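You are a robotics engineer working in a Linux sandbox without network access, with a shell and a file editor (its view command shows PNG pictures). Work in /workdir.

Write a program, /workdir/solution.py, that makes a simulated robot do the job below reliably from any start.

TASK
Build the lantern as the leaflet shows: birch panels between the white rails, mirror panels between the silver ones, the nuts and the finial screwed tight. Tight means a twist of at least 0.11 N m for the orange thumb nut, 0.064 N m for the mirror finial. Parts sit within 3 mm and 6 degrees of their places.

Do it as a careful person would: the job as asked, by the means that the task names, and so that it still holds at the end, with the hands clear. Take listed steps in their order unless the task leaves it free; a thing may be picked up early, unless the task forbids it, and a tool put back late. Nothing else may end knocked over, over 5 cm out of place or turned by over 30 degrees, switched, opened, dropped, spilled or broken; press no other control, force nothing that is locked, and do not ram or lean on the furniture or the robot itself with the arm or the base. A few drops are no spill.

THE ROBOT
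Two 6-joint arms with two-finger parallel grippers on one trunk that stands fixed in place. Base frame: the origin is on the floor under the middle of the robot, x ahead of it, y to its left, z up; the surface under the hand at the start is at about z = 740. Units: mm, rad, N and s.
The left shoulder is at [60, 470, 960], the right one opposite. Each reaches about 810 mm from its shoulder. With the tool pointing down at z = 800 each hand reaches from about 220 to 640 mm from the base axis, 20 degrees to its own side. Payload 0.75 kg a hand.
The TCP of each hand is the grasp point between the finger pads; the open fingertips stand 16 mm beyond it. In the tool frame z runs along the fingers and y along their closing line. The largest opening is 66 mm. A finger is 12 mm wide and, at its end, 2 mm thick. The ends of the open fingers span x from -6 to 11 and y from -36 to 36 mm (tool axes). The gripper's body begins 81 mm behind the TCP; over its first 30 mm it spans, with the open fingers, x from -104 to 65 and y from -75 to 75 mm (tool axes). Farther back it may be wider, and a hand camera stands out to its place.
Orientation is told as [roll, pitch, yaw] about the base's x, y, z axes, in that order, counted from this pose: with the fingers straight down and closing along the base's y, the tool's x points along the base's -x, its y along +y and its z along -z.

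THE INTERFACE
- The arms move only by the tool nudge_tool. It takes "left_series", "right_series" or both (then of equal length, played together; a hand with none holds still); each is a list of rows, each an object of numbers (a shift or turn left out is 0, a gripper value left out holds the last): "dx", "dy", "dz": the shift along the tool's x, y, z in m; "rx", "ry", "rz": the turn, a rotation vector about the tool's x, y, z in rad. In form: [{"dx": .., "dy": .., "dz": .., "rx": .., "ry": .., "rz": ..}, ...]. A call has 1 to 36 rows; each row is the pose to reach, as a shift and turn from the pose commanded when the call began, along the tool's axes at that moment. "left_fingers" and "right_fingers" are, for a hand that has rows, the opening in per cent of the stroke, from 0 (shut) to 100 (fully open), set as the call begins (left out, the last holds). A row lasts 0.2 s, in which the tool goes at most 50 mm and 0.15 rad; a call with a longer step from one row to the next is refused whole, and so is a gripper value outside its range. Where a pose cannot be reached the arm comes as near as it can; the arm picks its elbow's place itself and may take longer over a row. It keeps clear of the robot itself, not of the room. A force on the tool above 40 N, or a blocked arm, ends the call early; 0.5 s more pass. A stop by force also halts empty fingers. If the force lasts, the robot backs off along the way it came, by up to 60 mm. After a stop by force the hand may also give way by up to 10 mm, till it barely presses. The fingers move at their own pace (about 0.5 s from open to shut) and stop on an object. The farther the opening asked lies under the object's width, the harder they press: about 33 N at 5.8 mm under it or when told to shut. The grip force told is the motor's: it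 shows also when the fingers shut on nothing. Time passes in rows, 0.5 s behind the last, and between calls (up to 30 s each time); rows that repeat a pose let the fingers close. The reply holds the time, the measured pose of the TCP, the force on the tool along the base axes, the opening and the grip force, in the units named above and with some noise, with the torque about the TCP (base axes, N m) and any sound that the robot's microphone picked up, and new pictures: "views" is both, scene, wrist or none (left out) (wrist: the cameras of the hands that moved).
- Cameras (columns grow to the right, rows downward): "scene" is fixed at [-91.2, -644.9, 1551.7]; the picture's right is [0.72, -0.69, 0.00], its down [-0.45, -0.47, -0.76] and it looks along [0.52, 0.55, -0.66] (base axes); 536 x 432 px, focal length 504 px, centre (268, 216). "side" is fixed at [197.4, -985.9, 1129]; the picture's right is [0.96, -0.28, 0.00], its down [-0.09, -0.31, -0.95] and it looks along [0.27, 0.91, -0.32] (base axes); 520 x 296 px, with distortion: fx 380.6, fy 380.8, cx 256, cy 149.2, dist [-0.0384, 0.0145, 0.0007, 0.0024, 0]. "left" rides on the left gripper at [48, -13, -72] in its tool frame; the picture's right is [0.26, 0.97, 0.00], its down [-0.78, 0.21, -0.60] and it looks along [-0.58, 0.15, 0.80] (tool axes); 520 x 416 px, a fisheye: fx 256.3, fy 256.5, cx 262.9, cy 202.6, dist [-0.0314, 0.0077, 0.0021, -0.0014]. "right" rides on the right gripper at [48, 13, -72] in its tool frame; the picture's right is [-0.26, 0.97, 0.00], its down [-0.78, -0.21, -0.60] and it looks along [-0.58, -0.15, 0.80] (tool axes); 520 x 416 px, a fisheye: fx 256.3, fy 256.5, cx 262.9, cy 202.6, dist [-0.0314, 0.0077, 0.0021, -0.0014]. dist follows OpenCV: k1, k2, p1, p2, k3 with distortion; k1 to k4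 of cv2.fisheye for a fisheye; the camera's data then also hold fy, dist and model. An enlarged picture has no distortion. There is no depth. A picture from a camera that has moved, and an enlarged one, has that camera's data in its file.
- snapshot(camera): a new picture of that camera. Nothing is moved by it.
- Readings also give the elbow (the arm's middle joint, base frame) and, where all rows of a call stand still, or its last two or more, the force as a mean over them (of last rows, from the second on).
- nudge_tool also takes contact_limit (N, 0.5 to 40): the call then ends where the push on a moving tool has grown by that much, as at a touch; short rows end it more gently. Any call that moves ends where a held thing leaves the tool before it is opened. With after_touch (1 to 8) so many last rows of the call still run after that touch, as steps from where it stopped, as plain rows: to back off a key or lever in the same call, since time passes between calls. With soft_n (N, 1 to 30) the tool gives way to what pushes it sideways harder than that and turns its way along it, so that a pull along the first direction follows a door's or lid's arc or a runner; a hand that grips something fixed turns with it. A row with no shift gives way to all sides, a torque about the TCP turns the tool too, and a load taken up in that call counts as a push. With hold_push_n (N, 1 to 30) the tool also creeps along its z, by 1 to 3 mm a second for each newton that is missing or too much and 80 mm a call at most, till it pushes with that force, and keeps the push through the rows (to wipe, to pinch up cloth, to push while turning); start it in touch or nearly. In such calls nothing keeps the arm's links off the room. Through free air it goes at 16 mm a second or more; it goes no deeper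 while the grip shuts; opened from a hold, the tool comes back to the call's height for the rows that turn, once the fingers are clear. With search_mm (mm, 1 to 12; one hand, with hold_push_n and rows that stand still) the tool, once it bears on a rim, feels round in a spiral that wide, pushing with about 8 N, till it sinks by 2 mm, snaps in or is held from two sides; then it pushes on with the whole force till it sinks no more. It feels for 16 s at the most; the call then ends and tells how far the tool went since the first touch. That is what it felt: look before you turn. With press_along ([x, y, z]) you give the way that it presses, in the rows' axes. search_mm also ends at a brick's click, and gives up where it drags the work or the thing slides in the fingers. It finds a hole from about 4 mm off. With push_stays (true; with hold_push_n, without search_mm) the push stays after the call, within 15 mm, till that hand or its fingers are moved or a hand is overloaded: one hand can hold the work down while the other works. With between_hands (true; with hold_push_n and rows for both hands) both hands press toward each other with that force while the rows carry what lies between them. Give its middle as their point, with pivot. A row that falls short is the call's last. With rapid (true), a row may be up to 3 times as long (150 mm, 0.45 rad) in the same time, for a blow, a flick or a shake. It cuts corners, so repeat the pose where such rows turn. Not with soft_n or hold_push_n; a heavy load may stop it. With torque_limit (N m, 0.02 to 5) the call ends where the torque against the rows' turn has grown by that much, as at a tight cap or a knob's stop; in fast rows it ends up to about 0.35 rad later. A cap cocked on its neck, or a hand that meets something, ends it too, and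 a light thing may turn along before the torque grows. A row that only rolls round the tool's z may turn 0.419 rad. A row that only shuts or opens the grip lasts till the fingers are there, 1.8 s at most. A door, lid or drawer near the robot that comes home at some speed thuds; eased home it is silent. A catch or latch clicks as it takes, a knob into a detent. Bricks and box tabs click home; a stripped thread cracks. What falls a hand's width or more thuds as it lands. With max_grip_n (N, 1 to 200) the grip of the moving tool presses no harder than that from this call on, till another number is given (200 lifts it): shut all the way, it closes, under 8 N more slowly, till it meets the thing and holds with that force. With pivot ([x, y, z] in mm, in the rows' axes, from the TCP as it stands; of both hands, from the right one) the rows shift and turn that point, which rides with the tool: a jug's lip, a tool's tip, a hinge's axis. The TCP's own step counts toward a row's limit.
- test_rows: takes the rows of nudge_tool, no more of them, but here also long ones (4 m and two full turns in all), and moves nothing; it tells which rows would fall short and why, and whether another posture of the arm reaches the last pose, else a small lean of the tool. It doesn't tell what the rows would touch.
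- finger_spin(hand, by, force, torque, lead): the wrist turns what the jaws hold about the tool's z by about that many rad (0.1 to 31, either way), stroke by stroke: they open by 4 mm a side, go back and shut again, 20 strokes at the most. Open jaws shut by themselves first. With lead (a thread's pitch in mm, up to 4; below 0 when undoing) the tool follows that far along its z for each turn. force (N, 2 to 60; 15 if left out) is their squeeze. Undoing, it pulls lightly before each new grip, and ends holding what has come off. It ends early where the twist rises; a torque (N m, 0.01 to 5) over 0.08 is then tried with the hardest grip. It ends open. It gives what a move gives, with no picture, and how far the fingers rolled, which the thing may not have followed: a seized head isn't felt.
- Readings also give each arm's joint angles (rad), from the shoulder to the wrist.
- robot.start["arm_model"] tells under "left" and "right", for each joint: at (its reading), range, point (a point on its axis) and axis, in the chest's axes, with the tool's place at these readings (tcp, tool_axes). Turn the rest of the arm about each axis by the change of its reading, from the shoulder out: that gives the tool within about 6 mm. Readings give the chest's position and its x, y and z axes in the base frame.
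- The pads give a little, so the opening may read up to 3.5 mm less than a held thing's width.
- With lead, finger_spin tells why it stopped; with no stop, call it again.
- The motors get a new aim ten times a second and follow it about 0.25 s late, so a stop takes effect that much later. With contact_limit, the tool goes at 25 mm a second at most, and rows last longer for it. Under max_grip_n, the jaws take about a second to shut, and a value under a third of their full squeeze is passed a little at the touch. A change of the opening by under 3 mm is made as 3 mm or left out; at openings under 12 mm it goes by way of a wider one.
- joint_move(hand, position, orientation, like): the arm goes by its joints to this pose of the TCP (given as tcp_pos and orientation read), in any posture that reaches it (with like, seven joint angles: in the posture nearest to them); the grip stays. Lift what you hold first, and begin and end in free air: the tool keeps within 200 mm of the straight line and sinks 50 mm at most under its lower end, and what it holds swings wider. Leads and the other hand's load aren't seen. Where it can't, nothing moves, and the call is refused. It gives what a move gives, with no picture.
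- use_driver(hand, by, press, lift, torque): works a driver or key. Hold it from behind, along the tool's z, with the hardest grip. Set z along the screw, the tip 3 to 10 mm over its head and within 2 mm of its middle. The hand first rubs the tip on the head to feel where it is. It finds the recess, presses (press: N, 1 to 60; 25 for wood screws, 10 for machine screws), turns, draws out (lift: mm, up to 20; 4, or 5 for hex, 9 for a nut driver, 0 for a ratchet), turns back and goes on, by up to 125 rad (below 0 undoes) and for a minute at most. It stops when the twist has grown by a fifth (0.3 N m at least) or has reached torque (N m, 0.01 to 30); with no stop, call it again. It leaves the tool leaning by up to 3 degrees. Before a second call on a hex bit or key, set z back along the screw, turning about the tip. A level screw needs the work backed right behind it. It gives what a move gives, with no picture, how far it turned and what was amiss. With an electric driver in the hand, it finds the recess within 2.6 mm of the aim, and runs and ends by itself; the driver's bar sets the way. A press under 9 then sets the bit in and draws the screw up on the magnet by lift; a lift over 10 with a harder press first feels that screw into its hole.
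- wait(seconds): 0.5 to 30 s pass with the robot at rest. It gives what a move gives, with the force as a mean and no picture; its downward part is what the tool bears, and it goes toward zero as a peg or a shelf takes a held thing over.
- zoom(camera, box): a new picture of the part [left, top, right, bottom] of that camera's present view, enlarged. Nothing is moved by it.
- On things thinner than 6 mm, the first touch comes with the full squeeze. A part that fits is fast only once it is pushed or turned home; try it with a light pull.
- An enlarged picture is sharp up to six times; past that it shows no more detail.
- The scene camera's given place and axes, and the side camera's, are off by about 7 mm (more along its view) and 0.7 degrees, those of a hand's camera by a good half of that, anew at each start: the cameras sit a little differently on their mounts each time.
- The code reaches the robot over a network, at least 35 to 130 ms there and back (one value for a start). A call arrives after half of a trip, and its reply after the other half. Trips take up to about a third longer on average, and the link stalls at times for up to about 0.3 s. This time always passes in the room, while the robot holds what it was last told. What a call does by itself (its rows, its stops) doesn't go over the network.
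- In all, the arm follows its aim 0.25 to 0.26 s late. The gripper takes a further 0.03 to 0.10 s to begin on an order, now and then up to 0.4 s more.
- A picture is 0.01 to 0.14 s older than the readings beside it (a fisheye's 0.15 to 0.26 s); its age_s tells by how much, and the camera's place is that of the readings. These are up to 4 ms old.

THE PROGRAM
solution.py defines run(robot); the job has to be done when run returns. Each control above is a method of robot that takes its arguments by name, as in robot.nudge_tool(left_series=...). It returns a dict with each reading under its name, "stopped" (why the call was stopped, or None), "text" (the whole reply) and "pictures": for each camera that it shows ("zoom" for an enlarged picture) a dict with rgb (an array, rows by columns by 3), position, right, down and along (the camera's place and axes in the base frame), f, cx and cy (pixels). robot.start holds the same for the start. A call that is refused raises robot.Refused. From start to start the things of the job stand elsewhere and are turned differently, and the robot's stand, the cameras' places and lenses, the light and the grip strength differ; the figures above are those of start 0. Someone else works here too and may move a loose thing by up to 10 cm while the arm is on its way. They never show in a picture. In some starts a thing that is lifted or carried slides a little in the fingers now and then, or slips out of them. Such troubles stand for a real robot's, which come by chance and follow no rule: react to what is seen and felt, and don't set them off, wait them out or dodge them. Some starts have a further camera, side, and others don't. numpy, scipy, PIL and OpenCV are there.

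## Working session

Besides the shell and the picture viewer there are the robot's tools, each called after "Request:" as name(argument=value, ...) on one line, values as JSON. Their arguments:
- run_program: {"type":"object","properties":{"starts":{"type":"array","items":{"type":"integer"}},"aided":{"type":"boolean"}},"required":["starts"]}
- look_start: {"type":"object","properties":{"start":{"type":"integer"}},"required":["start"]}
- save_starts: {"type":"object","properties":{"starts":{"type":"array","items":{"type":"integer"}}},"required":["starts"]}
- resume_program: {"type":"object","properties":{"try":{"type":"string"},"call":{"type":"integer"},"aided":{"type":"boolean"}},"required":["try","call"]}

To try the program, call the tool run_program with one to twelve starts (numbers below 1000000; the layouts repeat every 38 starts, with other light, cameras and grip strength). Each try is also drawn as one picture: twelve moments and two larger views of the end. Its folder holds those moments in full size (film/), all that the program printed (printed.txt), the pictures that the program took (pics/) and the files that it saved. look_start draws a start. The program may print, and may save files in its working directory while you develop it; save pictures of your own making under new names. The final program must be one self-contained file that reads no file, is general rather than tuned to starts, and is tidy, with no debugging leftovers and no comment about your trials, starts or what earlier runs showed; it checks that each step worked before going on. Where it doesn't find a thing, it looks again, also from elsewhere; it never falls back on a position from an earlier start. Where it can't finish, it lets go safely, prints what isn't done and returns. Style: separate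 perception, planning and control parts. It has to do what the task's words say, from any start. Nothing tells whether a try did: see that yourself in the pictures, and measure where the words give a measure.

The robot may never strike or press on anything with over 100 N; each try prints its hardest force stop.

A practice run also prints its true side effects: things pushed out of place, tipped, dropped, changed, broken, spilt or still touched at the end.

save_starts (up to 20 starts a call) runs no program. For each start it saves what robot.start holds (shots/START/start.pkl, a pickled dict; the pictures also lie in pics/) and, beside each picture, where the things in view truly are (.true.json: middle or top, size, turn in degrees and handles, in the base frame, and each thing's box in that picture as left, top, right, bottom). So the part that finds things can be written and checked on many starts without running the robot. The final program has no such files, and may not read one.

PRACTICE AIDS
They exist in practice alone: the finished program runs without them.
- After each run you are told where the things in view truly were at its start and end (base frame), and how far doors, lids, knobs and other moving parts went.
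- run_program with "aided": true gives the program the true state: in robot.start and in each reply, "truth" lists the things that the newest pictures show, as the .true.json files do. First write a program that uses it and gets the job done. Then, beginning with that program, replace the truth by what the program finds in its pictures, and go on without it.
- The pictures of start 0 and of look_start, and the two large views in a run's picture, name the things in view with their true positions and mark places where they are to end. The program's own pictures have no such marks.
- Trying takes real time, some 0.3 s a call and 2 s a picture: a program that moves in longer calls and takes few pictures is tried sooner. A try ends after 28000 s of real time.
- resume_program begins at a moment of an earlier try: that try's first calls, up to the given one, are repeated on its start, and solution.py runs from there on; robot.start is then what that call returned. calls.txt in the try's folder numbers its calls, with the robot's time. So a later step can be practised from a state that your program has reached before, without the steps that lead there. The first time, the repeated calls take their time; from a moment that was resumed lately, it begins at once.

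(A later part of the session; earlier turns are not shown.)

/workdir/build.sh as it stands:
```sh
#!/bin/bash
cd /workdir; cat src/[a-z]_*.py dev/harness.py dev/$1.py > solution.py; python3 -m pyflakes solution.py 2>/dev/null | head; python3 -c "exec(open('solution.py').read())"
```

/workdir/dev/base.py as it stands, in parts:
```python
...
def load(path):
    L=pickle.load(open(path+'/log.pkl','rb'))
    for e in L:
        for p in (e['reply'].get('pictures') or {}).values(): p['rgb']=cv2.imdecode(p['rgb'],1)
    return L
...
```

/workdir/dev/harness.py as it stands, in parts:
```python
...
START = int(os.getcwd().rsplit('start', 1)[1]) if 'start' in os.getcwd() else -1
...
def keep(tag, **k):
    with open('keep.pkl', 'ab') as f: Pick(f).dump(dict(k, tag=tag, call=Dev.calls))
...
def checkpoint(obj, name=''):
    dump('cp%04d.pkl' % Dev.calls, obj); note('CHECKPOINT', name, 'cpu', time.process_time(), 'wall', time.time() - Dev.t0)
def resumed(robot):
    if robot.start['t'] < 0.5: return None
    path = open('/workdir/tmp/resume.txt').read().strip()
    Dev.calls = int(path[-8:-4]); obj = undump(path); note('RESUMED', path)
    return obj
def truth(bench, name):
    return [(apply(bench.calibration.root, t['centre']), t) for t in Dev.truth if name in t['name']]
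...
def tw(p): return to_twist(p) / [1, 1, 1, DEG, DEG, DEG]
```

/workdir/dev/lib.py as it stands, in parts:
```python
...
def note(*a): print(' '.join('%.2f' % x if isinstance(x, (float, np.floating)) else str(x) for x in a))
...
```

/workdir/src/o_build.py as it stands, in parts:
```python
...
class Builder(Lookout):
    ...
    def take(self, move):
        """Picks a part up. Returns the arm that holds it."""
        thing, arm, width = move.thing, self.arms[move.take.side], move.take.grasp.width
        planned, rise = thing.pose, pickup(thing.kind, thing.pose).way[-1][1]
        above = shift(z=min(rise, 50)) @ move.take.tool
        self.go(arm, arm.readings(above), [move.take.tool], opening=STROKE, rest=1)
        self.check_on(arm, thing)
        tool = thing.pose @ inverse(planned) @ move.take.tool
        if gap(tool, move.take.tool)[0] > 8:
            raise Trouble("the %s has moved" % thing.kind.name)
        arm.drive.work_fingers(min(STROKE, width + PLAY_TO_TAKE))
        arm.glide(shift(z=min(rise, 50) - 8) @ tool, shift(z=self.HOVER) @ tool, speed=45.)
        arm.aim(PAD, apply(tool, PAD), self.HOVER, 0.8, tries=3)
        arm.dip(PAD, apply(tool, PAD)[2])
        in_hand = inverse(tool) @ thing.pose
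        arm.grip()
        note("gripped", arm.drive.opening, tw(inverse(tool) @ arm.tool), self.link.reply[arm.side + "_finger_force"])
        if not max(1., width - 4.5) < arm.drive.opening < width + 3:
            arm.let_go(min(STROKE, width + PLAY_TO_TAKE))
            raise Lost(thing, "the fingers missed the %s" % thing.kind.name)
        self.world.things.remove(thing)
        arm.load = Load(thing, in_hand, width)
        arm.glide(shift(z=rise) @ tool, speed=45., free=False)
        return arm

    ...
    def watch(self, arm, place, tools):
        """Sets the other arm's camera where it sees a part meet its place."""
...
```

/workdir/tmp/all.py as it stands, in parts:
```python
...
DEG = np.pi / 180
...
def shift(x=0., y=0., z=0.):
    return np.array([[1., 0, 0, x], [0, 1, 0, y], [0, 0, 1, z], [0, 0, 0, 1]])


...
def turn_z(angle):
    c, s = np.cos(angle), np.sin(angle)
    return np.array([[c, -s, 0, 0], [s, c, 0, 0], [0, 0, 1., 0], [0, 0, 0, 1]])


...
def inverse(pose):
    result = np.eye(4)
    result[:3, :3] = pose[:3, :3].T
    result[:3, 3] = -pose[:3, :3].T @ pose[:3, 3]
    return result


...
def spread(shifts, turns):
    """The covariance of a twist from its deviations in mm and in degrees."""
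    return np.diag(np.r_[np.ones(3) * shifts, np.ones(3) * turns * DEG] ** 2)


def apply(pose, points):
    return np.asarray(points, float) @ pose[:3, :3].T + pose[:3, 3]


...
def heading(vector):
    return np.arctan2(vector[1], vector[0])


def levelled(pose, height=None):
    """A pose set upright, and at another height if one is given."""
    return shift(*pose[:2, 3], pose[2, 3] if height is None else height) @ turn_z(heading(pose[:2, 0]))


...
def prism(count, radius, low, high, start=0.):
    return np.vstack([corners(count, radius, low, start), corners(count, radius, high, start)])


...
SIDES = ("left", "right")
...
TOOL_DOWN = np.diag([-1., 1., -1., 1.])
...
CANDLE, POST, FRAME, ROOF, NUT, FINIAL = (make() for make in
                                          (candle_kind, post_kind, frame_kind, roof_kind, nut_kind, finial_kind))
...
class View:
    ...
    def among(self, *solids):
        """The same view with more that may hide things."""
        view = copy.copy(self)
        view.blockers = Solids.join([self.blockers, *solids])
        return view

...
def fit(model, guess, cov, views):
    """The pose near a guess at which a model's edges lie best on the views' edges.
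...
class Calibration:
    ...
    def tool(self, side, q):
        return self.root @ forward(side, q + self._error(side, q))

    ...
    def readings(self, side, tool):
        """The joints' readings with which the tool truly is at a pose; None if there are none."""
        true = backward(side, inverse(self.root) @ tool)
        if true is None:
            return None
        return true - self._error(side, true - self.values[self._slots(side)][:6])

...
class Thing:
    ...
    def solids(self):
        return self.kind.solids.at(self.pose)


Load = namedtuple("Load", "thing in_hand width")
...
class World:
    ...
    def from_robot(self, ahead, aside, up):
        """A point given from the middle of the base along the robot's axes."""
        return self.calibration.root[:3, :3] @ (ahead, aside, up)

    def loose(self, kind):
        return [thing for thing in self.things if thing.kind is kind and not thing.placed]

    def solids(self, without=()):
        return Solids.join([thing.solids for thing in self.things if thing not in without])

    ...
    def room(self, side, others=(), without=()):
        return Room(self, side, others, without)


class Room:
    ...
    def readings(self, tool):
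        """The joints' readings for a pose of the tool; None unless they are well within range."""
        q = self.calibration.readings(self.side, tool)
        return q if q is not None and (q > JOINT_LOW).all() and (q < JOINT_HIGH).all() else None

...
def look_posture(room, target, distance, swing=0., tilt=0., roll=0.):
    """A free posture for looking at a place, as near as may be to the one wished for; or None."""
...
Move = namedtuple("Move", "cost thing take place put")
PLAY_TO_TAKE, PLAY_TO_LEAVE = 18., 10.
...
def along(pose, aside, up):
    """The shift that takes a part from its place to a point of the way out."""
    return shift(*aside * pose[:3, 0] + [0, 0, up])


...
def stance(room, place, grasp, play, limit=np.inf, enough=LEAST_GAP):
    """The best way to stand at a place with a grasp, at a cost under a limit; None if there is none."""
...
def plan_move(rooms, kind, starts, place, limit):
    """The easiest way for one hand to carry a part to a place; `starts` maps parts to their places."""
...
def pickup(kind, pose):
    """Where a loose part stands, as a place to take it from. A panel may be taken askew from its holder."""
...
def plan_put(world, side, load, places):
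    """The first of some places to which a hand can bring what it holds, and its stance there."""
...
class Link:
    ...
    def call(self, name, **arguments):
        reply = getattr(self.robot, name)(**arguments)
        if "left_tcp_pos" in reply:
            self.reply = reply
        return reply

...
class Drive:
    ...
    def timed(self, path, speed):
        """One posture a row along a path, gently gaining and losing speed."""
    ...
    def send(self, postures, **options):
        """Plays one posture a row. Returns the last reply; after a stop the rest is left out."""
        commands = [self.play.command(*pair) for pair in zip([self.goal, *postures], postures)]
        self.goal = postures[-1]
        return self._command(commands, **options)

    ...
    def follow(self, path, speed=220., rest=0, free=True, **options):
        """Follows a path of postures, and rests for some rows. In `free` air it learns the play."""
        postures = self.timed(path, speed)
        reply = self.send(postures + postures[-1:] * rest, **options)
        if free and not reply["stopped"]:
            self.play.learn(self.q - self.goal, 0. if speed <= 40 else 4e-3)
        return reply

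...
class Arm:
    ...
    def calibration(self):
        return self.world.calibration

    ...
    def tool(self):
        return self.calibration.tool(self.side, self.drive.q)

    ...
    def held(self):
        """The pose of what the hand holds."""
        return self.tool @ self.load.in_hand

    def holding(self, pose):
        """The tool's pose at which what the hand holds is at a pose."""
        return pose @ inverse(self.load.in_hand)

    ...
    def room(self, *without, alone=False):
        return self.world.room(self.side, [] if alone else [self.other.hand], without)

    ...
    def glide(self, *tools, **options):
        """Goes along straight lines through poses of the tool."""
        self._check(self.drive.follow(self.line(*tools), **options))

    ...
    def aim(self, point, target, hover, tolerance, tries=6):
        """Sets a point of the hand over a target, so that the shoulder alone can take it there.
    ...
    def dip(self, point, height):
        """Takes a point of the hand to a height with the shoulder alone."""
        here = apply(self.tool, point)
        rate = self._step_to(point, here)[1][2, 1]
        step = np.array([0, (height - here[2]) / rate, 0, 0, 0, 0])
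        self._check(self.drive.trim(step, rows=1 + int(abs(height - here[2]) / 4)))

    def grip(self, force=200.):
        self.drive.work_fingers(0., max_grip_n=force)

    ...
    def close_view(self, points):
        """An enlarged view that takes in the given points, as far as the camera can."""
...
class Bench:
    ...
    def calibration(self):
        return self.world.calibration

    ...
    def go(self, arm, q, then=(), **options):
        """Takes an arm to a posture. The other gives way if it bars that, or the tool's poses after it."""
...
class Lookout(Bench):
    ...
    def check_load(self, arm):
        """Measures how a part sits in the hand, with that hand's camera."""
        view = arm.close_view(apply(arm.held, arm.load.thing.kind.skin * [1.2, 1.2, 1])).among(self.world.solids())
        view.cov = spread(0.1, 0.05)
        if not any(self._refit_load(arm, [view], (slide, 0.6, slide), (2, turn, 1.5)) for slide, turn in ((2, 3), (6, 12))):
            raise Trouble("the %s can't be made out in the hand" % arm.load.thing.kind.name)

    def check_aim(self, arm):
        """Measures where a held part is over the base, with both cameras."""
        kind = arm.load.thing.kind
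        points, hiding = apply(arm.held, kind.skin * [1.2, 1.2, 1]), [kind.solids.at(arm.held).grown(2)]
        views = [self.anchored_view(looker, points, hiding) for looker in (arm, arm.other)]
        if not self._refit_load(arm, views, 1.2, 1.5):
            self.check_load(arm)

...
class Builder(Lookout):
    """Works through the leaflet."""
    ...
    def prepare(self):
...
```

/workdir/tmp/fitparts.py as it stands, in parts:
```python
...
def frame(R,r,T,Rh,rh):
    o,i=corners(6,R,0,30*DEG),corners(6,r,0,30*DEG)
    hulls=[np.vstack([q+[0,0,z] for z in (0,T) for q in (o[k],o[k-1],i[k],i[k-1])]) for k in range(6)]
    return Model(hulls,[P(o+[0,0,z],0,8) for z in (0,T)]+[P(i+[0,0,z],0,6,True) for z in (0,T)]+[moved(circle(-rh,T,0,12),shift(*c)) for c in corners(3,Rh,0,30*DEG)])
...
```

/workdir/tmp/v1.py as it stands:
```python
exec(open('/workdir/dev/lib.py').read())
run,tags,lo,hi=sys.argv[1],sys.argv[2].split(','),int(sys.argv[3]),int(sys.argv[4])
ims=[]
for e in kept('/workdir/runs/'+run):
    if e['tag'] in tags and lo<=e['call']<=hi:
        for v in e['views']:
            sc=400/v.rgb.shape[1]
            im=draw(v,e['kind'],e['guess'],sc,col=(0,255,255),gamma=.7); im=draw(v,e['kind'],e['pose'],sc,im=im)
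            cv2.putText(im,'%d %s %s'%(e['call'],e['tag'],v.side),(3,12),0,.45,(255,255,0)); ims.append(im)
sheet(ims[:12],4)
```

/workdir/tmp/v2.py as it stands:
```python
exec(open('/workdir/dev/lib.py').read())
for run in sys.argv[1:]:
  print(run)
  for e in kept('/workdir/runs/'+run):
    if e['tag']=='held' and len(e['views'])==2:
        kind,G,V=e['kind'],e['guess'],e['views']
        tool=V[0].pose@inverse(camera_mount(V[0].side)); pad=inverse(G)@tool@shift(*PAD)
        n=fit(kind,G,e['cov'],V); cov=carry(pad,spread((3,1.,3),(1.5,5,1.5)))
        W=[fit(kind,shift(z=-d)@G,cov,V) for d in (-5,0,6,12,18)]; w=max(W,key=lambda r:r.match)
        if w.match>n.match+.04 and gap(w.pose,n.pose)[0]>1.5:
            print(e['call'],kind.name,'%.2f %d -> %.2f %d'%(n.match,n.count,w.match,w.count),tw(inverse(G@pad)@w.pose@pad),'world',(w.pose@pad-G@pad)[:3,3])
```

View /workdir/tmp/a.png

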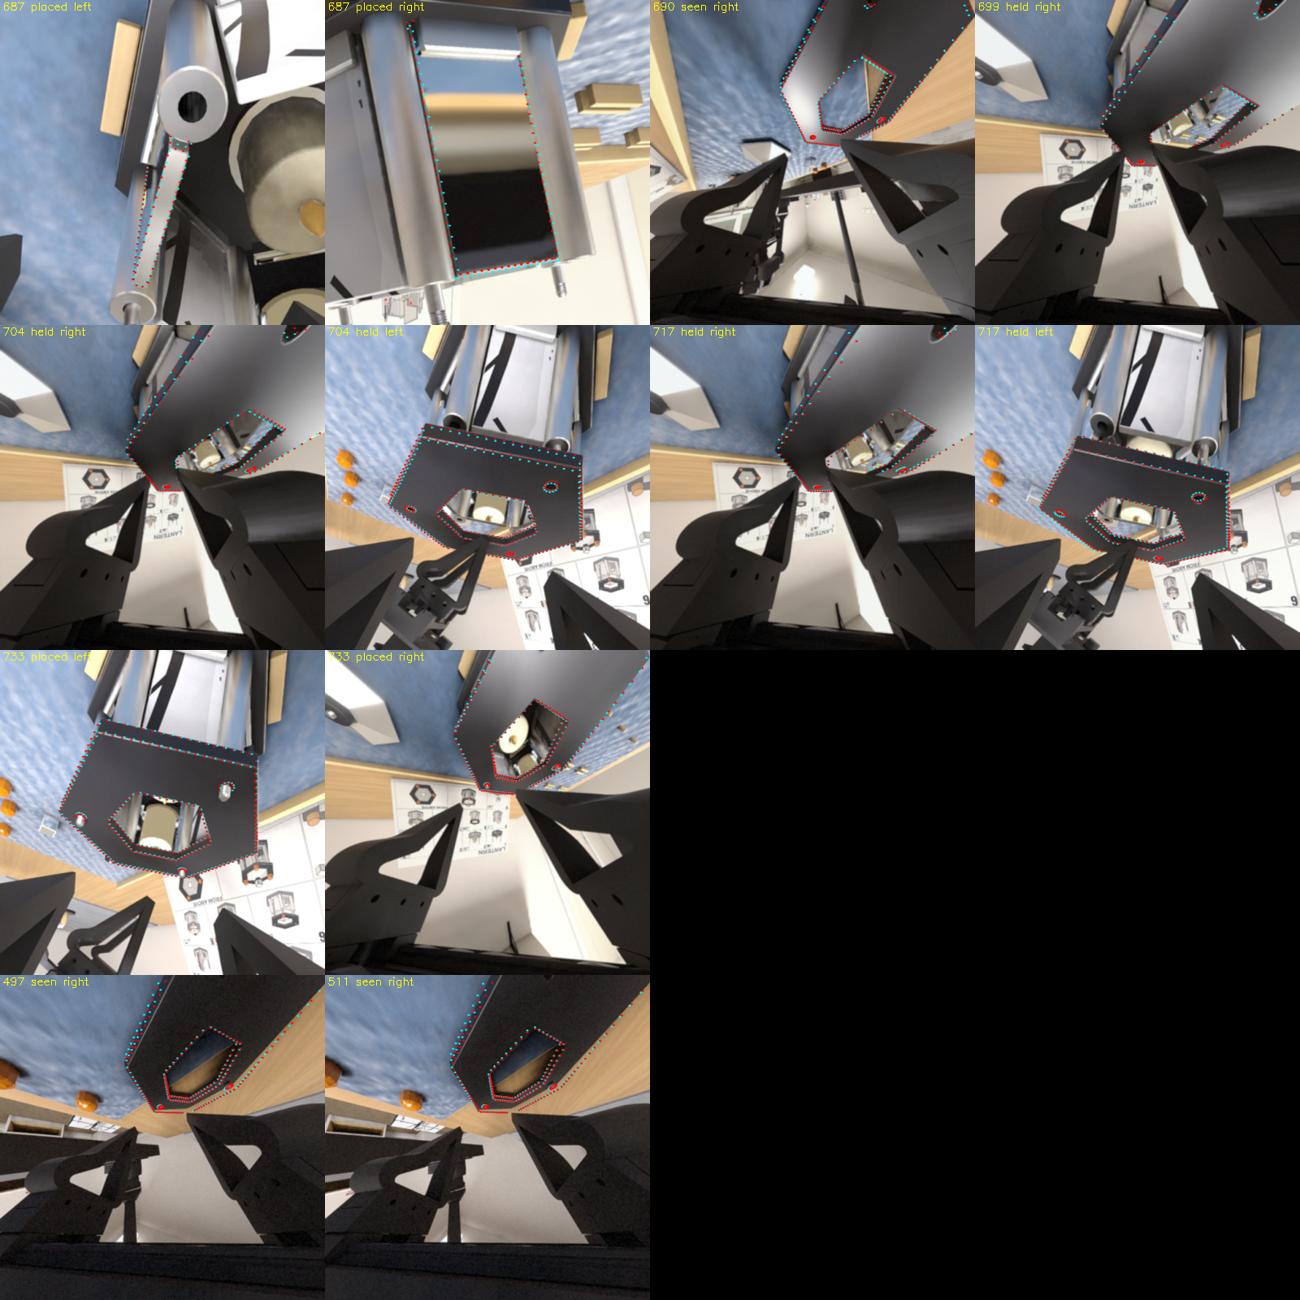

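```bash
cd /workdir && python3 - <<'EOF'
def sub(path, old, new):
    s=open(path).read(); assert s.count(old)==1,(path,old,s.count(old)); open(path,'w').write(s.replace(old,new))
sub('src/o_build.py','''        planned, rise = thing.pose, pickup(thing.kind, thing.pose).way[-1][1]
''','''        thing.pose, rise = move.take.pose, pickup(thing.kind, thing.pose).way[-1][1]
''')
sub('src/o_build.py','tool = thing.pose @ inverse(planned) @ move.take.tool','tool = thing.pose @ inverse(move.take.pose) @ move.take.tool')
sub('src/o_build.py','''        in_hand = inverse(tool) @ thing.pose
''','')
sub('src/o_build.py','Load(thing, in_hand, width)','Load(thing, inverse(move.take.grasp.tool), width)')
EOF
cat > dev/e11.py <<'EOF'
def tr(b, name='nut'):
    return [(p.round(2), {k: v for k, v in t.items() if k not in ('name', 'box', 'centre', 'size')}) for p, t in truth(b, name)]
def onto(b, seat, side, tilts, thing=None):
    """take a part and bring it onto its screw"""
    kind = seat.kind; G = kind.grasps
    kind.grasps = [g for g in G if round(np.arccos(min(1, -g.tool[2, 2])) / DEG) in tilts]
    things = [thing] if thing else b.world.loose(kind)
    move = plan_move([b.world.room(s) for s in side], kind, {t: pickup(kind, t.pose) for t in things}, seat, 99); kind.grasps = G
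    note('PLAN', move.take.side, move.cost)
    arm = b.take(move)
    place, put = plan_put(b.world, arm.side, arm.load, [seat])
    way = [along(put.pose, *step) @ put.pose for step in reversed(place.way)]
    tools = [arm.holding(pose) for pose in way + [put.pose]]
    b.watch(arm, place, tools); b.go(arm, arm.readings(tools[0]), tools, rest=1); b.check_load(arm)
    hover = levelled(put.pose, place.mouth + 8); tip = None
    for k in range(4):
        arm.glide(arm.holding(hover), speed=40., rest=1); b.check_aim(arm); tip = arm.load.in_hand[:3, 3]
        arm.aim(tip, np.r_[put.pose[:2, 3], place.mouth], 7, 0.4); arm.dip(tip, place.mouth - 5)
        d = arm.held[:3, 3] - [*put.pose[:2, 3], place.mouth]; b.check_aim(arm); d2 = arm.held[:3, 3] - [*put.pose[:2, 3], place.mouth]
        note('PECK', d, d2, tw(inverse(put.pose) @ arm.held)[3:], tr(b), F(b, arm))
        if np.hypot(*d2[:2]) < 1.: break
    return arm, put.pose
def F(b, arm):
    r = b.link.reply; s = arm.side
    return 'F', r[s + '_force'], 'T', r[s + '_wrist_torque'], 'w', r[s + '_gripper_width'], r[s + '_finger_force'], 'q6 %.3f' % arm.drive.q[5]
def look(b, arm, pose):
    v = arm.other.close_view(apply(pose, prism(6, 25, -10, 35))); keep('look', views=[v], kind=NUT, pose=pose, guess=pose); note('TRUTH', tr(b), tr(b, 'frame'))
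def main(robot):
    b = resumed(robot)
    seats = [s for s in b.todo if s.kind is NUT]
    for t in b.world.loose(NUT): note('nut', apply(inverse(b.calibration.root), t.pose[:3, 3]))
    thing = min(b.world.loose(NUT), key=lambda t: np.linalg.norm(apply(inverse(b.calibration.root), t.pose[:3, 3])[:2] - [307, -148]))
    seat = min(seats, key=lambda s: s.pose[:3, 3] @ b.world.from_robot(1, 0, 0))
    q = look_posture(b.arms['left'].room(), (0, 0, 100), 250); b.go(b.arms['left'], q)
    arm, pose = onto(b, seat, SIDES, (0, 10), thing)
    checkpoint(b, 'on rod')
    note('tool', tw(arm.tool @ TOOL_DOWN), arm.drive.q)
    for by in (1.5, 3., 6., 12., 31.):
        r = b.link.call('finger_spin', hand=arm.side, by=by, lead=1., torque=0.15, force=15)
        note('SPIN', by, arm.tool[:3, 3], F(b, arm)); look(b, arm, pose)
EOF
./build.sh e11; echo /workdir/runs/013_start45/cp0733.pkl > tmp/resume.txt; tail -3 runs/013_start45/calls.txt | cut -c1-200
```

```text
731 837.8 s zoom
732 837.8 s zoom
733 837.9 s zoom
```

Request:
resume_program(try="runs/013_start45", call=733, aided=true)

```text
start 45: the program ran to its end; ended at 1010 s after 82 calls; force stops 0; side effects: hl base is still touched; picture: runs/014_start45/film.png
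truly, at the start (base frame, mm): battery candle middle [283.0, 80.0, 787.0], turned -21.0 degrees; silver post middle [315.0, 235.0, 797.0], turned -90.0 degrees; birch panel middle [470.0, 245.0, 797.0], turned -90.0 degrees; silver post middle [315.0, 315.0, 797.0], turned -90.0 degrees; mirror panel middle [555.0, 285.0, 797.0], turned -90.0 degrees; silver post middle [315.0, 395.0, 797.0], turned -90.0 degrees; birch panel middle [470.0, 335.0, 797.0], turned -90.0 degrees; silver post middle [375.0, 275.0, 797.0], turned -90.0 degrees; mirror panel middle [555.0, 375.0, 797.0], turned -90.0 degrees; silver post middle [375.0, 355.0, 797.0], turned -90.0 degrees; birch panel middle [470.0, 425.0, 797.0], turned -90.0 degrees; silver post middle [375.0, 435.0, 797.0], turned -90.0 degrees; mirror panel middle [555.0, 465.0, 797.0], turned -90.0 degrees; top frame middle [468.0, -326.0, 754.0], turned -86.0 degrees; lantern roof middle [491.0, -151.0, 774.0], turned -10.0 degrees; orange thumb nut middle [307.0, -148.0, 760.0], turned 77.0 degrees
truly, at the end (base frame, mm): battery candle middle [439.0, 84.0, 803.0], turned -14.0 degrees; silver post middle [438.0, 149.0, 813.0], turned -82.0 degrees; birch panel middle [496.0, 84.0, 813.0], turned -89.0 degrees; silver post middle [383.0, 116.0, 813.0], turned -61.0 degrees; mirror panel middle [468.0, 133.0, 813.0], turned -29.0 degrees; silver post middle [384.0, 51.0, 813.0], turned -69.0 degrees; birch panel middle [411.0, 133.0, 813.0], turned 31.0 degrees; silver post middle [495.0, 118.0, 813.0], turned -97.0 degrees; mirror panel middle [469.0, 37.0, 813.0], turned -149.0 degrees; silver post middle [496.0, 53.0, 813.0], turned -84.0 degrees; birch panel middle [411.0, 36.0, 813.0], turned -29.0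 degrees; silver post middle [440.0, 20.0, 813.0], turned -113.0 degrees; mirror panel middle [383.0, 82.0, 813.0], turned -89.0 degrees; top frame middle [438.0, 85.0, 865.0], turned 151.0 degrees; lantern roof middle [491.0, -151.0, 774.0], turned -10.0 degrees; orange thumb nut middle [357.0, -2.0, 760.0], turned -117.0 degrees
```

```bash
cd /workdir; grep -v "anchor\|aim\|travel" runs/014_start45/log.txt | cut -c1-520
```

```text
 733    0.0 RESUMED /workdir/runs/013_start45/cp0733.pkl
 733    0.0 nut [ 302.63 -146.98  750.3 ]
 733    0.0 nut [ 310.69 -284.11  750.3 ]
 733    0.0 nut [ 313.64 -196.46  750.3 ]
 734  841.4 PLAN right 3.65
 736  844.9 seen nut 0.80 65 [ 1.07  0.32 -0.21  0.01  0.01 -0.  ]
 743  852.2 gripped 19.60 [ 0.23  0.16 -0.14 -0.48  0.86 -0.48] 32.70
 744  854.4 watch 2.21 False
 747  863.7 held nut 1 0.78 40 [-0.29  0.13 -1.61] [ 0.4  -0.38  0.03] [0.2  0.21 0.35]
 752  865.4 held nut 2 0.86 74 [-0.13  0.08  0.  ] [0.61 0.4  0.01] [0.34 0.39 0.44]
 760  869.5 held nut 2 0.86 74 [-0.04 -0.06 -0.  ] [0.1  0.11 0.  ] [0.34 0.39 0.45]
 760  869.5 PECK [ 1.69 -0.41  0.05] [ 1.65 -0.47  0.04] [ 0.87  0.43 -0.22] [(array([-52.24,  27.22, 136.7 ]), {'yaw': -89.0, 'tilt': 1, 'foot_top_z': [877.0, 898.0]})] ('F', [-5.4, -7.6, 2.2], 'T', [0.01, -0.1, -0.03], 'w', 19.4, 32.5, 'q6 2.818')
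 765  871.6 held nut 2 0.67 72 [0.58 1.17 0.25] [ 0.53  0.05 -0.01] [0.22 0.24 0.35]
 773  875.7 held nut 2 0.67 70 [ 0.16 -0.34  0.25] [-0.2 -0.9 -0. ] [0.2  0.22 0.25]
 773  875.7 PECK [-0.68  1.49 -1.13] [-0.42  1.21 -0.83] [0.83 0.12 0.29] [(array([-54.77,  27.9 , 135.51]), {'yaw': -87.0, 'tilt': 0, 'foot_top_z': [876.0, 897.0]})] ('F', [1.1, 2.4, 7.5], 'T', [-0.25, 0.06, 0.0], 'w', 19.4, 33.0, 'q6 2.812')
 778  878.0 held nut 2 0.74 70 [-0.13 -0.07 -0.51] [-0.08  0.09  0.  ] [0.21 0.19 0.25]
 789  884.7 held nut 2 0.69 67 [-0.4  -0.45  1.23] [-0.36 -0.99  0.01] [0.19 0.2  0.24]
 789  884.7 PECK [ 0.36  1.83 -2.2 ] [ 0.03  1.41 -0.95] [ 0.02 -0.06  0.18] [(array([-55.14,  28.74, 135.42]), {'yaw': -84.0, 'tilt': 0, 'foot_top_z': [876.0, 897.0]})] ('F', [-9.1, -14.2, 2.9], 'T', [0.31, -0.26, 0.0], 'w', 19.3, 33.6, 'q6 2.821')
 794  886.8 held nut 2 0.85 67 [0.16 0.17 0.07] [-0.43 -0.29 -0.  ] [0.2  0.21 0.33]
 805  893.4 held nut 2 0.78 68 [-0.2  -0.24  0.07] [-0.47  0.14  0.  ] [0.19 0.21 0.24]
 805  893.4 PECK [ 1.07  2.37 -0.6 ] [ 0.9   2.16 -0.53] [-0.68  0.11  0.4 ] [(array([-54.19,  29.22, 135.38]), {'yaw': -84.0, 'tilt': 0, 'foot_top_z': [876.0, 897.0]})] ('F', [4.9, 7.3, 12.9], 'T', [-0.31, 0.24, 0.03], 'w', 19.3, 33.0, 'q6 2.819')
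 805  893.4 CHECKPOINT on rod cpu 7.14 wall 2463.56
 805  893.4 tool [ -59.77   33.39  146.57   11.78    0.45 -164.17] [1.01 0.97 0.55 0.03 1.45 2.82]
 806  918.5 TEXT finger_spin the arm has no room for the strokes fingers rolled: 0.052 | strokes: 3 | stopped: the arm has no room for the strokes
 806  918.5 SPIN 1.50 [-60.85  32.68 136.03] ('F', [8.8, 14.8, 5.2], 'T', [-0.18, 0.08, 0.04], 'w', 19.3, 12.5, 'q6 3.061')
 807  918.5 TRUTH [(array([-54.56,  27.85, 135.38]), {'yaw': -95.0, 'tilt': 1, 'foot_top_z': [876.0, 897.0]})] [(array([  1.48,  -3.35, 114.38]), {'yaw': 150.0, 'tilt': 0, 'foot_top_z': [861.0, 870.0]})]
 808  940.8 TEXT finger_spin the grip shut on nothing heard: thud | fingers rolled: 0.017 | strokes: 1 | stopped: the grip shut on nothing
 808  940.8 SPIN 3.00 [-62.19  32.16 135.97] ('F', [-0.5, -1.1, 0.1], 'T', [0.03, -0.04, 0.0], 'w', 5.2, 17.3, 'q6 3.058')
 809  940.8 TRUTH [(array([-114.83,   24.31,    9.38]), {'yaw': -117.0, 'tilt': 0, 'foot_top_z': [750.0, 771.0]})] [(array([  1.48,  -3.35, 114.38]), {'yaw': 150.0, 'tilt': 0, 'foot_top_z': [861.0, 870.0]})]
 810  963.8 TEXT finger_spin the arm has no room for the strokes fingers rolled: 0.052 | strokes: 3 | stopped: the arm has no room for the strokes
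 810  963.8 SPIN 6.00 [-63.68  28.82 136.54] ('F', [-3.0, -5.7, 0.4], 'T', [0.0, 0.01, 0.04], 'w', 5.2, 15.6, 'q6 2.386')
 811  963.8 TRUTH [(array([-114.83,   24.31,    9.38]), {'yaw': -117.0, 'tilt': 0, 'foot_top_z': [750.0, 771.0]})] [(array([  0.12,  -2.98, 116.38]), {'yaw': 150.0, 'tilt': 1, 'foot_top_z': [861.0, 872.0]})]
 812  985.4 TEXT finger_spin the arm has no room for the strokes fingers rolled: 0.087 | strokes: 3 | stopped: the arm has no room for the strokes
 812  985.4 SPIN 12.00 [-61.68  32.1  135.62] ('F', [7.9, 13.2, 3.6], 'T', [-0.21, -0.02, 0.02], 'w', 5.4, 13.8, 'q6 3.058')
 813  985.4 TRUTH [(array([-114.83,   24.31,    9.38]), {'yaw': -117.0, 'tilt': 0, 'foot_top_z': [750.0, 771.0]})] [(array([  0.98,  -2.48, 115.38]), {'yaw': 150.0, 'tilt': 0, 'foot_top_z': [861.0, 870.0]})]
 814 1010.0 TEXT finger_spin the arm has no room for the strokes fingers rolled: 0.716 | strokes: 3 | stopped: the arm has no room for the strokes
 814 1010.0 SPIN 31.00 [-62.24  32.04 135.78] ('F', [5.6, 9.8, 2.8], 'T', [-0.23, -0.06, 0.02], 'w', 5.2, 16.9, 'q6 3.057')
 815 1010.0 TRUTH [(array([-114.83,   24.31,    9.38]), {'yaw': -117.0, 'tilt': 0, 'foot_top_z': [750.0, 771.0]})] [(array([  0.98,  -2.48, 114.38]), {'yaw': 151.0, 'tilt': 0, 'foot_top_z': [861.0, 870.0]})]
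 815 1010.0 END cpu 7.97 wall 3443.87
```

```bash
cd /workdir
cat > dev/e11.py <<'EOF'
def tr(b, name='nut'):
    return [(p.round(1), t['yaw'], t['tilt']) for p, t in truth(b, name)]
def F(b, arm):
    r = b.link.reply; s = arm.side; T = b.calibration.root[:3, :3] @ r[s + '_wrist_torque']
    return 'Fz %.1f Tz %.2f T6 %.3f w %.1f grip %.1f' % (r[s + '_force'][2], T[2], T @ arm.tool[:3, 2], r[s + '_gripper_width'], r[s + '_finger_force'])
def stroke_range(room, centre, tool):
    ok = [room.readings(shift(*centre) @ turn_z(a * DEG) @ tool) for a in range(-180, 540, 5)]
    best, start = (0, 0), None
    for k, q in enumerate(ok + [None]):
        good = q is not None and q[2] > .55 and abs(q[5]) < 2.75 and q[4] > .45
        if start is not None and (not good or np.abs(q - ok[k - 1]).max() > .5):
            if k - 1 - start > best[1] - best[0]: best = (start, k - 1)
            start = None
        if good and start is None: start = k
    return (-180 + 5 * best[0]) * DEG, (-180 + 5 * best[1]) * DEG
def main(robot):
    b = resumed(robot)
    if b is None: b = Builder(robot); b.prepare(); checkpoint(b, 'ready')
    V = START // 38; tilt = (0, 0, 30, 50)[V]
    seats = [s for s in b.todo if s.kind is NUT]
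    thing = min(b.world.loose(NUT), key=lambda t: np.linalg.norm(apply(inverse(b.calibration.root), t.pose[:3, 3])[:2] - [315, -255]))
    seat = min(seats, key=lambda s: s.pose[:3, 3] @ b.world.from_robot(1, 0, 0)) if V < 2 else max(seats, key=lambda s: s.pose[:3, 3] @ b.world.from_robot(1, 0, 0))
    room = b.world.room('right'); rod = seat.pose[:2, 3]; top = seat.mouth
    grasp = [g for g in NUT.grasps if round(np.arccos(min(1, -g.tool[2, 2])) / DEG) == tilt][0]
    lo, hi = stroke_range(room, (*rod, top + 8), grasp.tool); note('range', lo / DEG, hi / DEG)
    take = stance(room, pickup(NUT, thing.pose), grasp, PLAY_TO_TAKE)
    arm = b.take(Move(0, thing, take, seat, None))
    if V == 0: hi = (lo + hi) / 2
    at = lambda a, z: shift(*rod, z) @ turn_z(a)
    tools = [arm.holding(at(a, top + z)) for a, z in ((hi, 22), (hi, 0), (lo, 0), ((lo + hi) / 2, 0))]
    b.watch(arm, seat, tools[:1] + tools[2:] + tools[1:2]); b.go(arm, arm.readings(tools[0]), tools, rest=1); b.check_load(arm)
    def seat_it(a):
        arm.glide(arm.holding(at(a, top + 8)), speed=80., rest=1); b.check_aim(arm); tip = arm.load.in_hand[:3, 3]
        arm.aim(tip, np.r_[rod, top], 7, 0.4); arm.dip(tip, top - 5)
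        note('PECK', arm.held[:3, 3] - [*rod, top], tr(b), F(b, arm))
    def path(a, c, z, in_hand): return [arm.readings(at(x, z) @ inverse(in_hand)) for x in np.linspace(a, c, 2 + int(abs(a - c) / .1))]
    def look(tag):
        v = arm.other.close_view(apply(at(0, top), prism(6, 25, -15, 30))).among(b.world.solids())
        r = fit(NUT, at(0, S.z), spread((1, 1, 1.5), (.5, .5, .01)), [v]); keep('look', views=[v], kind=NUT, pose=r.pose, guess=at(0, S.z))
        if r.match > .5: S.z = r.pose[2, 3]
        note(tag, 'z %.2f m %.2f' % (r.pose[2, 3] - top, r.match), tr(b), 'tool', apply(arm.tool, S.tip) - [*rod, top], F(b, arm))
    class S: z = top - 1; tip = arm.load.in_hand[:3, 3]
    if V == 0:
        seat_it(hi); checkpoint(b, 'on rod')
        for by in (1.5, 3., 6., 12., 12.):
            r = b.link.call('finger_spin', hand=arm.side, by=by, lead=1., torque=0.15, force=15); look('SPIN %g' % by)
            if r['stopped']: break
        return
    for amount in (40, 90, 90, 200):
        seat_it(hi); a = max(lo, hi - amount * DEG); in_hand = arm.load.in_hand
        arm.drive.follow(path(hi, a, top - 5, in_hand), speed=80., free=False); look('TURN %.0f' % ((hi - a) / DEG))
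        z = arm.held[2, 3]; arm.dip(S.tip, z + 7); note('PULL', arm.held[2, 3] - z, F(b, arm))
        if arm.held[2, 3] - z < 2.5: break
    else: return
    checkpoint(b, 'engaged')
    arm.drive.follow(path(a, lo, S.z, in_hand), speed=80., free=False); look('REST')
    arm.load = None; a = lo; grips = iter([10] * 30); tight = 0
    for k in range(22):
        g = 10 if tight < 1 else (10, 6, 15, 22, 200, 200)[tight]
        q = path(a, hi, S.z, in_hand); arm.drive.send([arm.drive.goal] * 2 + arm.drive.timed(q, 200.), opening=40.)
        e0 = tw(inverse(arm.goal) @ arm.tool); arm.grip(g)
        opts = dict(torque_limit=0.13) if tight < 1 else {}
        end = lo if tight < 1 else hi - 35 * DEG
        r = arm.drive.follow(path(hi, end, S.z, in_hand), speed=80. if tight < 1 else 25., free=False, **opts)
        a = hi + (heading((arm.tool @ in_hand)[:2, 0]) - hi + .3) % (2 * np.pi) - .3 - 2 * np.pi * (abs(heading((at(-hi, 0) @ arm.tool @ in_hand)[:2, 0])) > .2)
        note('regrip', e0); look('STROKE g %g turned %.0f' % (g, (hi - a) / DEG))
        if r['stopped'] or tight: tight += 1
        if tight > 5: break
EOF
./build.sh e11
```

```text
(no output)
```

Request:
run_program(starts=[0,38,76,114], aided=true)

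```text
start 0: the program ran to its end; ended at 138 s after 82 calls; force stops 0; side effects: hl nut0 is still touched; picture: runs/015_start0/film.png
truly, at the start (base frame, mm): battery candle middle [299.0, -51.0, 787.0], turned 45.0 degrees; silver post middle [315.0, 135.0, 797.0], turned -90.0 degrees; birch panel middle [470.0, 145.0, 797.0], turned -90.0 degrees; silver post middle [315.0, 215.0, 797.0], turned -90.0 degrees; mirror panel middle [555.0, 185.0, 797.0], turned -90.0 degrees; silver post middle [315.0, 295.0, 797.0], turned -90.0 degrees; birch panel middle [470.0, 235.0, 797.0], turned -90.0 degrees; silver post middle [375.0, 175.0, 797.0], turned -90.0 degrees; mirror panel middle [555.0, 275.0, 797.0], turned -90.0 degrees; silver post middle [375.0, 255.0, 797.0], turned -90.0 degrees; birch panel middle [470.0, 325.0, 797.0], turned -90.0 degrees; silver post middle [375.0, 335.0, 797.0], turned -90.0 degrees; mirror panel middle [555.0, 365.0, 797.0], turned -90.0 degrees; top frame middle [461.0, -408.0, 754.0], turned 102.0 degrees; lantern roof middle [504.0, -227.0, 774.0], turned -132.0 degrees; orange thumb nut middle [315.0, -255.0, 760.0], turned -90.0 degrees
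truly, at the end (base frame, mm): battery candle middle [299.0, -51.0, 787.0], turned 45.0 degrees; silver post middle [315.0, 135.0, 797.0], turned -90.0 degrees; birch panel middle [470.0, 145.0, 797.0], turned -90.0 degrees; silver post middle [315.0, 215.0, 797.0], turned -90.0 degrees; mirror panel middle [555.0, 185.0, 797.0], turned -90.0 degrees; silver post middle [315.0, 295.0, 797.0], turned -90.0 degrees; birch panel middle [470.0, 235.0, 797.0], turned -90.0 degrees; silver post middle [375.0, 175.0, 797.0], turned -90.0 degrees; mirror panel middle [555.0, 275.0, 797.0], turned -90.0 degrees; silver post middle [375.0, 255.0, 797.0], turned -90.0 degrees; birch panel middle [470.0, 325.0, 797.0], turned -90.0 degrees; silver post middle [375.0, 335.0, 797.0], turned -90.0 degrees; mirror panel middle [555.0, 365.0, 797.0], turned -90.0 degrees; top frame middle [461.0, -408.0, 754.0], turned 102.0 degrees; lantern roof middle [504.0, -227.0, 774.0], turned -132.0 degrees; orange thumb nut middle [379.0, -52.0, 889.0], turned -69.0 degrees
m); tip = arm.load.in_hand[:3, 3]
                                                               ~~~~~~~~~~~^^^^^
  File "solution.py", line 1894, in check_aim
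    self.check_load(arm)
    ~~~~~~~~~~~~~~~^^^^^
  File "solution.py", line 1886, in check_load
    raise Trouble("the %s can't be made out in the hand" % arm.load.thing.kind.name)
<run_path>.Trouble: the nut can't be made out in the hand

start 38: the program ran to its end; ended at 381 s after 159 calls; force stops 0; side effects: hl nut0 is still touched; picture: runs/015_start38/film.png
truly, at the start (base frame, mm): battery candle middle [299.0, -51.0, 787.0], turned 45.0 degrees; silver post middle [315.0, 135.0, 797.0], turned -90.0 degrees; birch panel middle [470.0, 145.0, 797.0], turned -90.0 degrees; silver post middle [315.0, 215.0, 797.0], turned -90.0 degrees; mirror panel middle [555.0, 185.0, 797.0], turned -90.0 degrees; silver post middle [315.0, 295.0, 797.0], turned -90.0 degrees; birch panel middle [470.0, 235.0, 797.0], turned -90.0 degrees; silver post middle [375.0, 175.0, 797.0], turned -90.0 degrees; mirror panel middle [555.0, 275.0, 797.0], turned -90.0 degrees; silver post middle [375.0, 255.0, 797.0], turned -90.0 degrees; birch panel middle [470.0, 325.0, 797.0], turned -90.0 degrees; silver post middle [375.0, 335.0, 797.0], turned -90.0 degrees; mirror panel middle [555.0, 365.0, 797.0], turned -90.0 degrees; top frame middle [461.0, -408.0, 754.0], turned 103.0 degrees; lantern roof middle [504.0, -227.0, 774.0], turned -132.0 degrees; orange thumb nut middle [315.0, -255.0, 760.0], turned -90.0 degrees
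truly, at the end (base frame, mm): battery candle middle [299.0, -51.0, 787.0], turned 45.0 degrees; silver post middle [315.0, 135.0, 797.0], turned -90.0 degrees; birch panel middle [470.0, 145.0, 797.0], turned -90.0 degrees; silver post middle [315.0, 215.0, 797.0], turned -90.0 degrees; mirror panel middle [555.0, 185.0, 797.0], turned -90.0 degrees; silver post middle [315.0, 295.0, 797.0], turned -90.0 degrees; birch panel middle [470.0, 235.0, 797.0], turned -90.0 degrees; silver post middle [375.0, 175.0, 797.0], turned -90.0 degrees; mirror panel middle [555.0, 275.0, 797.0], turned -90.0 degrees; silver post middle [375.0, 255.0, 797.0], turned -90.0 degrees; birch panel middle [470.0, 325.0, 797.0], turned -90.0 degrees; silver post middle [375.0, 335.0, 797.0], turned -90.0 degrees; mirror panel middle [555.0, 365.0, 797.0], turned -90.0 degrees; top frame middle [461.0, -408.0, 754.0], turned 103.0 degrees; lantern roof middle [504.0, -227.0, 774.0], turned -132.0 degrees; orange thumb nut middle [383.0, -45.0, 880.0], turned 84.0 degrees

start 76: the program ran to its end; ended at 403 s after 174 calls; force stops 0; side effects: hl nut0 is still touched; picture: runs/015_start76/film.png
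truly, at the start (base frame, mm): battery candle middle [299.0, -51.0, 787.0], turned 45.0 degrees; silver post middle [315.0, 135.0, 797.0], turned -90.0 degrees; birch panel middle [470.0, 145.0, 797.0], turned -90.0 degrees; silver post middle [315.0, 215.0, 797.0], turned -90.0 degrees; mirror panel middle [555.0, 185.0, 797.0], turned -90.0 degrees; silver post middle [315.0, 295.0, 797.0], turned -90.0 degrees; birch panel middle [470.0, 235.0, 797.0], turned -90.0 degrees; silver post middle [375.0, 175.0, 797.0], turned -90.0 degrees; mirror panel middle [555.0, 275.0, 797.0], turned -90.0 degrees; silver post middle [375.0, 255.0, 797.0], turned -90.0 degrees; birch panel middle [470.0, 325.0, 797.0], turned -90.0 degrees; silver post middle [375.0, 335.0, 797.0], turned -90.0 degrees; mirror panel middle [555.0, 365.0, 797.0], turned -90.0 degrees; top frame middle [461.0, -408.0, 754.0], turned 102.0 degrees; lantern roof middle [504.0, -227.0, 774.0], turned -132.0 degrees; orange thumb nut middle [315.0, -255.0, 760.0], turned -90.0 degrees
truly, at the end (base frame, mm): battery candle middle [299.0, -51.0, 787.0], turned 45.0 degrees; silver post middle [315.0, 135.0, 797.0], turned -90.0 degrees; birch panel middle [470.0, 145.0, 797.0], turned -90.0 degrees; silver post middle [315.0, 215.0, 797.0], turned -90.0 degrees; mirror panel middle [555.0, 185.0, 797.0], turned -90.0 degrees; silver post middle [315.0, 295.0, 797.0], turned -90.0 degrees; birch panel middle [470.0, 235.0, 797.0], turned -90.0 degrees; silver post middle [375.0, 175.0, 797.0], turned -90.0 degrees; mirror panel middle [555.0, 275.0, 797.0], turned -90.0 degrees; silver post middle [375.0, 255.0, 797.0], turned -90.0 degrees; birch panel middle [470.0, 325.0, 797.0], turned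 -90.0 degrees; silver post middle [375.0, 335.0, 797.0], turned -90.0 degrees; mirror panel middle [555.0, 365.0, 797.0], turned -90.0 degrees; top frame middle [461.0, -408.0, 754.0], turned 102.0 degrees; lantern roof middle [504.0, -227.0, 774.0], turned -132.0 degrees; orange thumb nut middle [495.0, -50.0, 880.0], turned 130.0 degrees

start 114: the program ran to its end; ended at 352 s after 181 calls; force stops 0; side effects: hl nut0 is still touched; picture: runs/015_start114/film.png
truly, at the start (base frame, mm): battery candle middle [299.0, -51.0, 787.0], turned 45.0 degrees; silver post middle [315.0, 135.0, 797.0], turned -90.0 degrees; birch panel middle [470.0, 145.0, 797.0], turned -90.0 degrees; silver post middle [315.0, 215.0, 797.0], turned -90.0 degrees; mirror panel middle [555.0, 185.0, 797.0], turned -90.0 degrees; silver post middle [315.0, 295.0, 797.0], turned -90.0 degrees; birch panel middle [470.0, 235.0, 797.0], turned -90.0 degrees; silver post middle [375.0, 175.0, 797.0], turned -90.0 degrees; mirror panel middle [555.0, 275.0, 797.0], turned -90.0 degrees; silver post middle [375.0, 255.0, 797.0], turned -90.0 degrees; birch panel middle [470.0, 325.0, 797.0], turned -90.0 degrees; silver post middle [375.0, 335.0, 797.0], turned -90.0 degrees; mirror panel middle [555.0, 365.0, 797.0], turned -90.0 degrees; top frame middle [461.0, -408.0, 754.0], turned 102.0 degrees; lantern roof middle [504.0, -227.0, 774.0], turned -132.0 degrees; orange thumb nut middle [315.0, -255.0, 760.0], turned -90.0 degrees
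truly, at the end (base frame, mm): battery candle middle [299.0, -51.0, 787.0], turned 45.0 degrees; silver post middle [315.0, 135.0, 797.0], turned -90.0 degrees; birch panel middle [470.0, 145.0, 797.0], turned -90.0 degrees; silver post middle [315.0, 215.0, 797.0], turned -90.0 degrees; mirror panel middle [555.0, 185.0, 797.0], turned -90.0 degrees; silver post middle [315.0, 295.0, 797.0], turned -90.0 degrees; birch panel middle [470.0, 235.0, 797.0], turned -90.0 degrees; silver post middle [375.0, 175.0, 797.0], turned -90.0 degrees; mirror panel middle [555.0, 275.0, 797.0], turned -90.0 degrees; silver post middle [375.0, 255.0, 797.0], turned -90.0 degrees; birch panel middle [470.0, 325.0, 797.0], turned -90.0 degrees; silver post middle [375.0, 335.0, 797.0], turned -90.0 degrees; mirror panel middle [555.0, 365.0, 797.0], turned -90.0 degrees; top frame middle [461.0, -408.0, 754.0], turned 103.0 degrees; lantern roof middle [504.0, -227.0, 774.0], turned -132.0 degrees; orange thumb nut middle [497.0, -48.0, 883.0], turned 36.0 degrees
```

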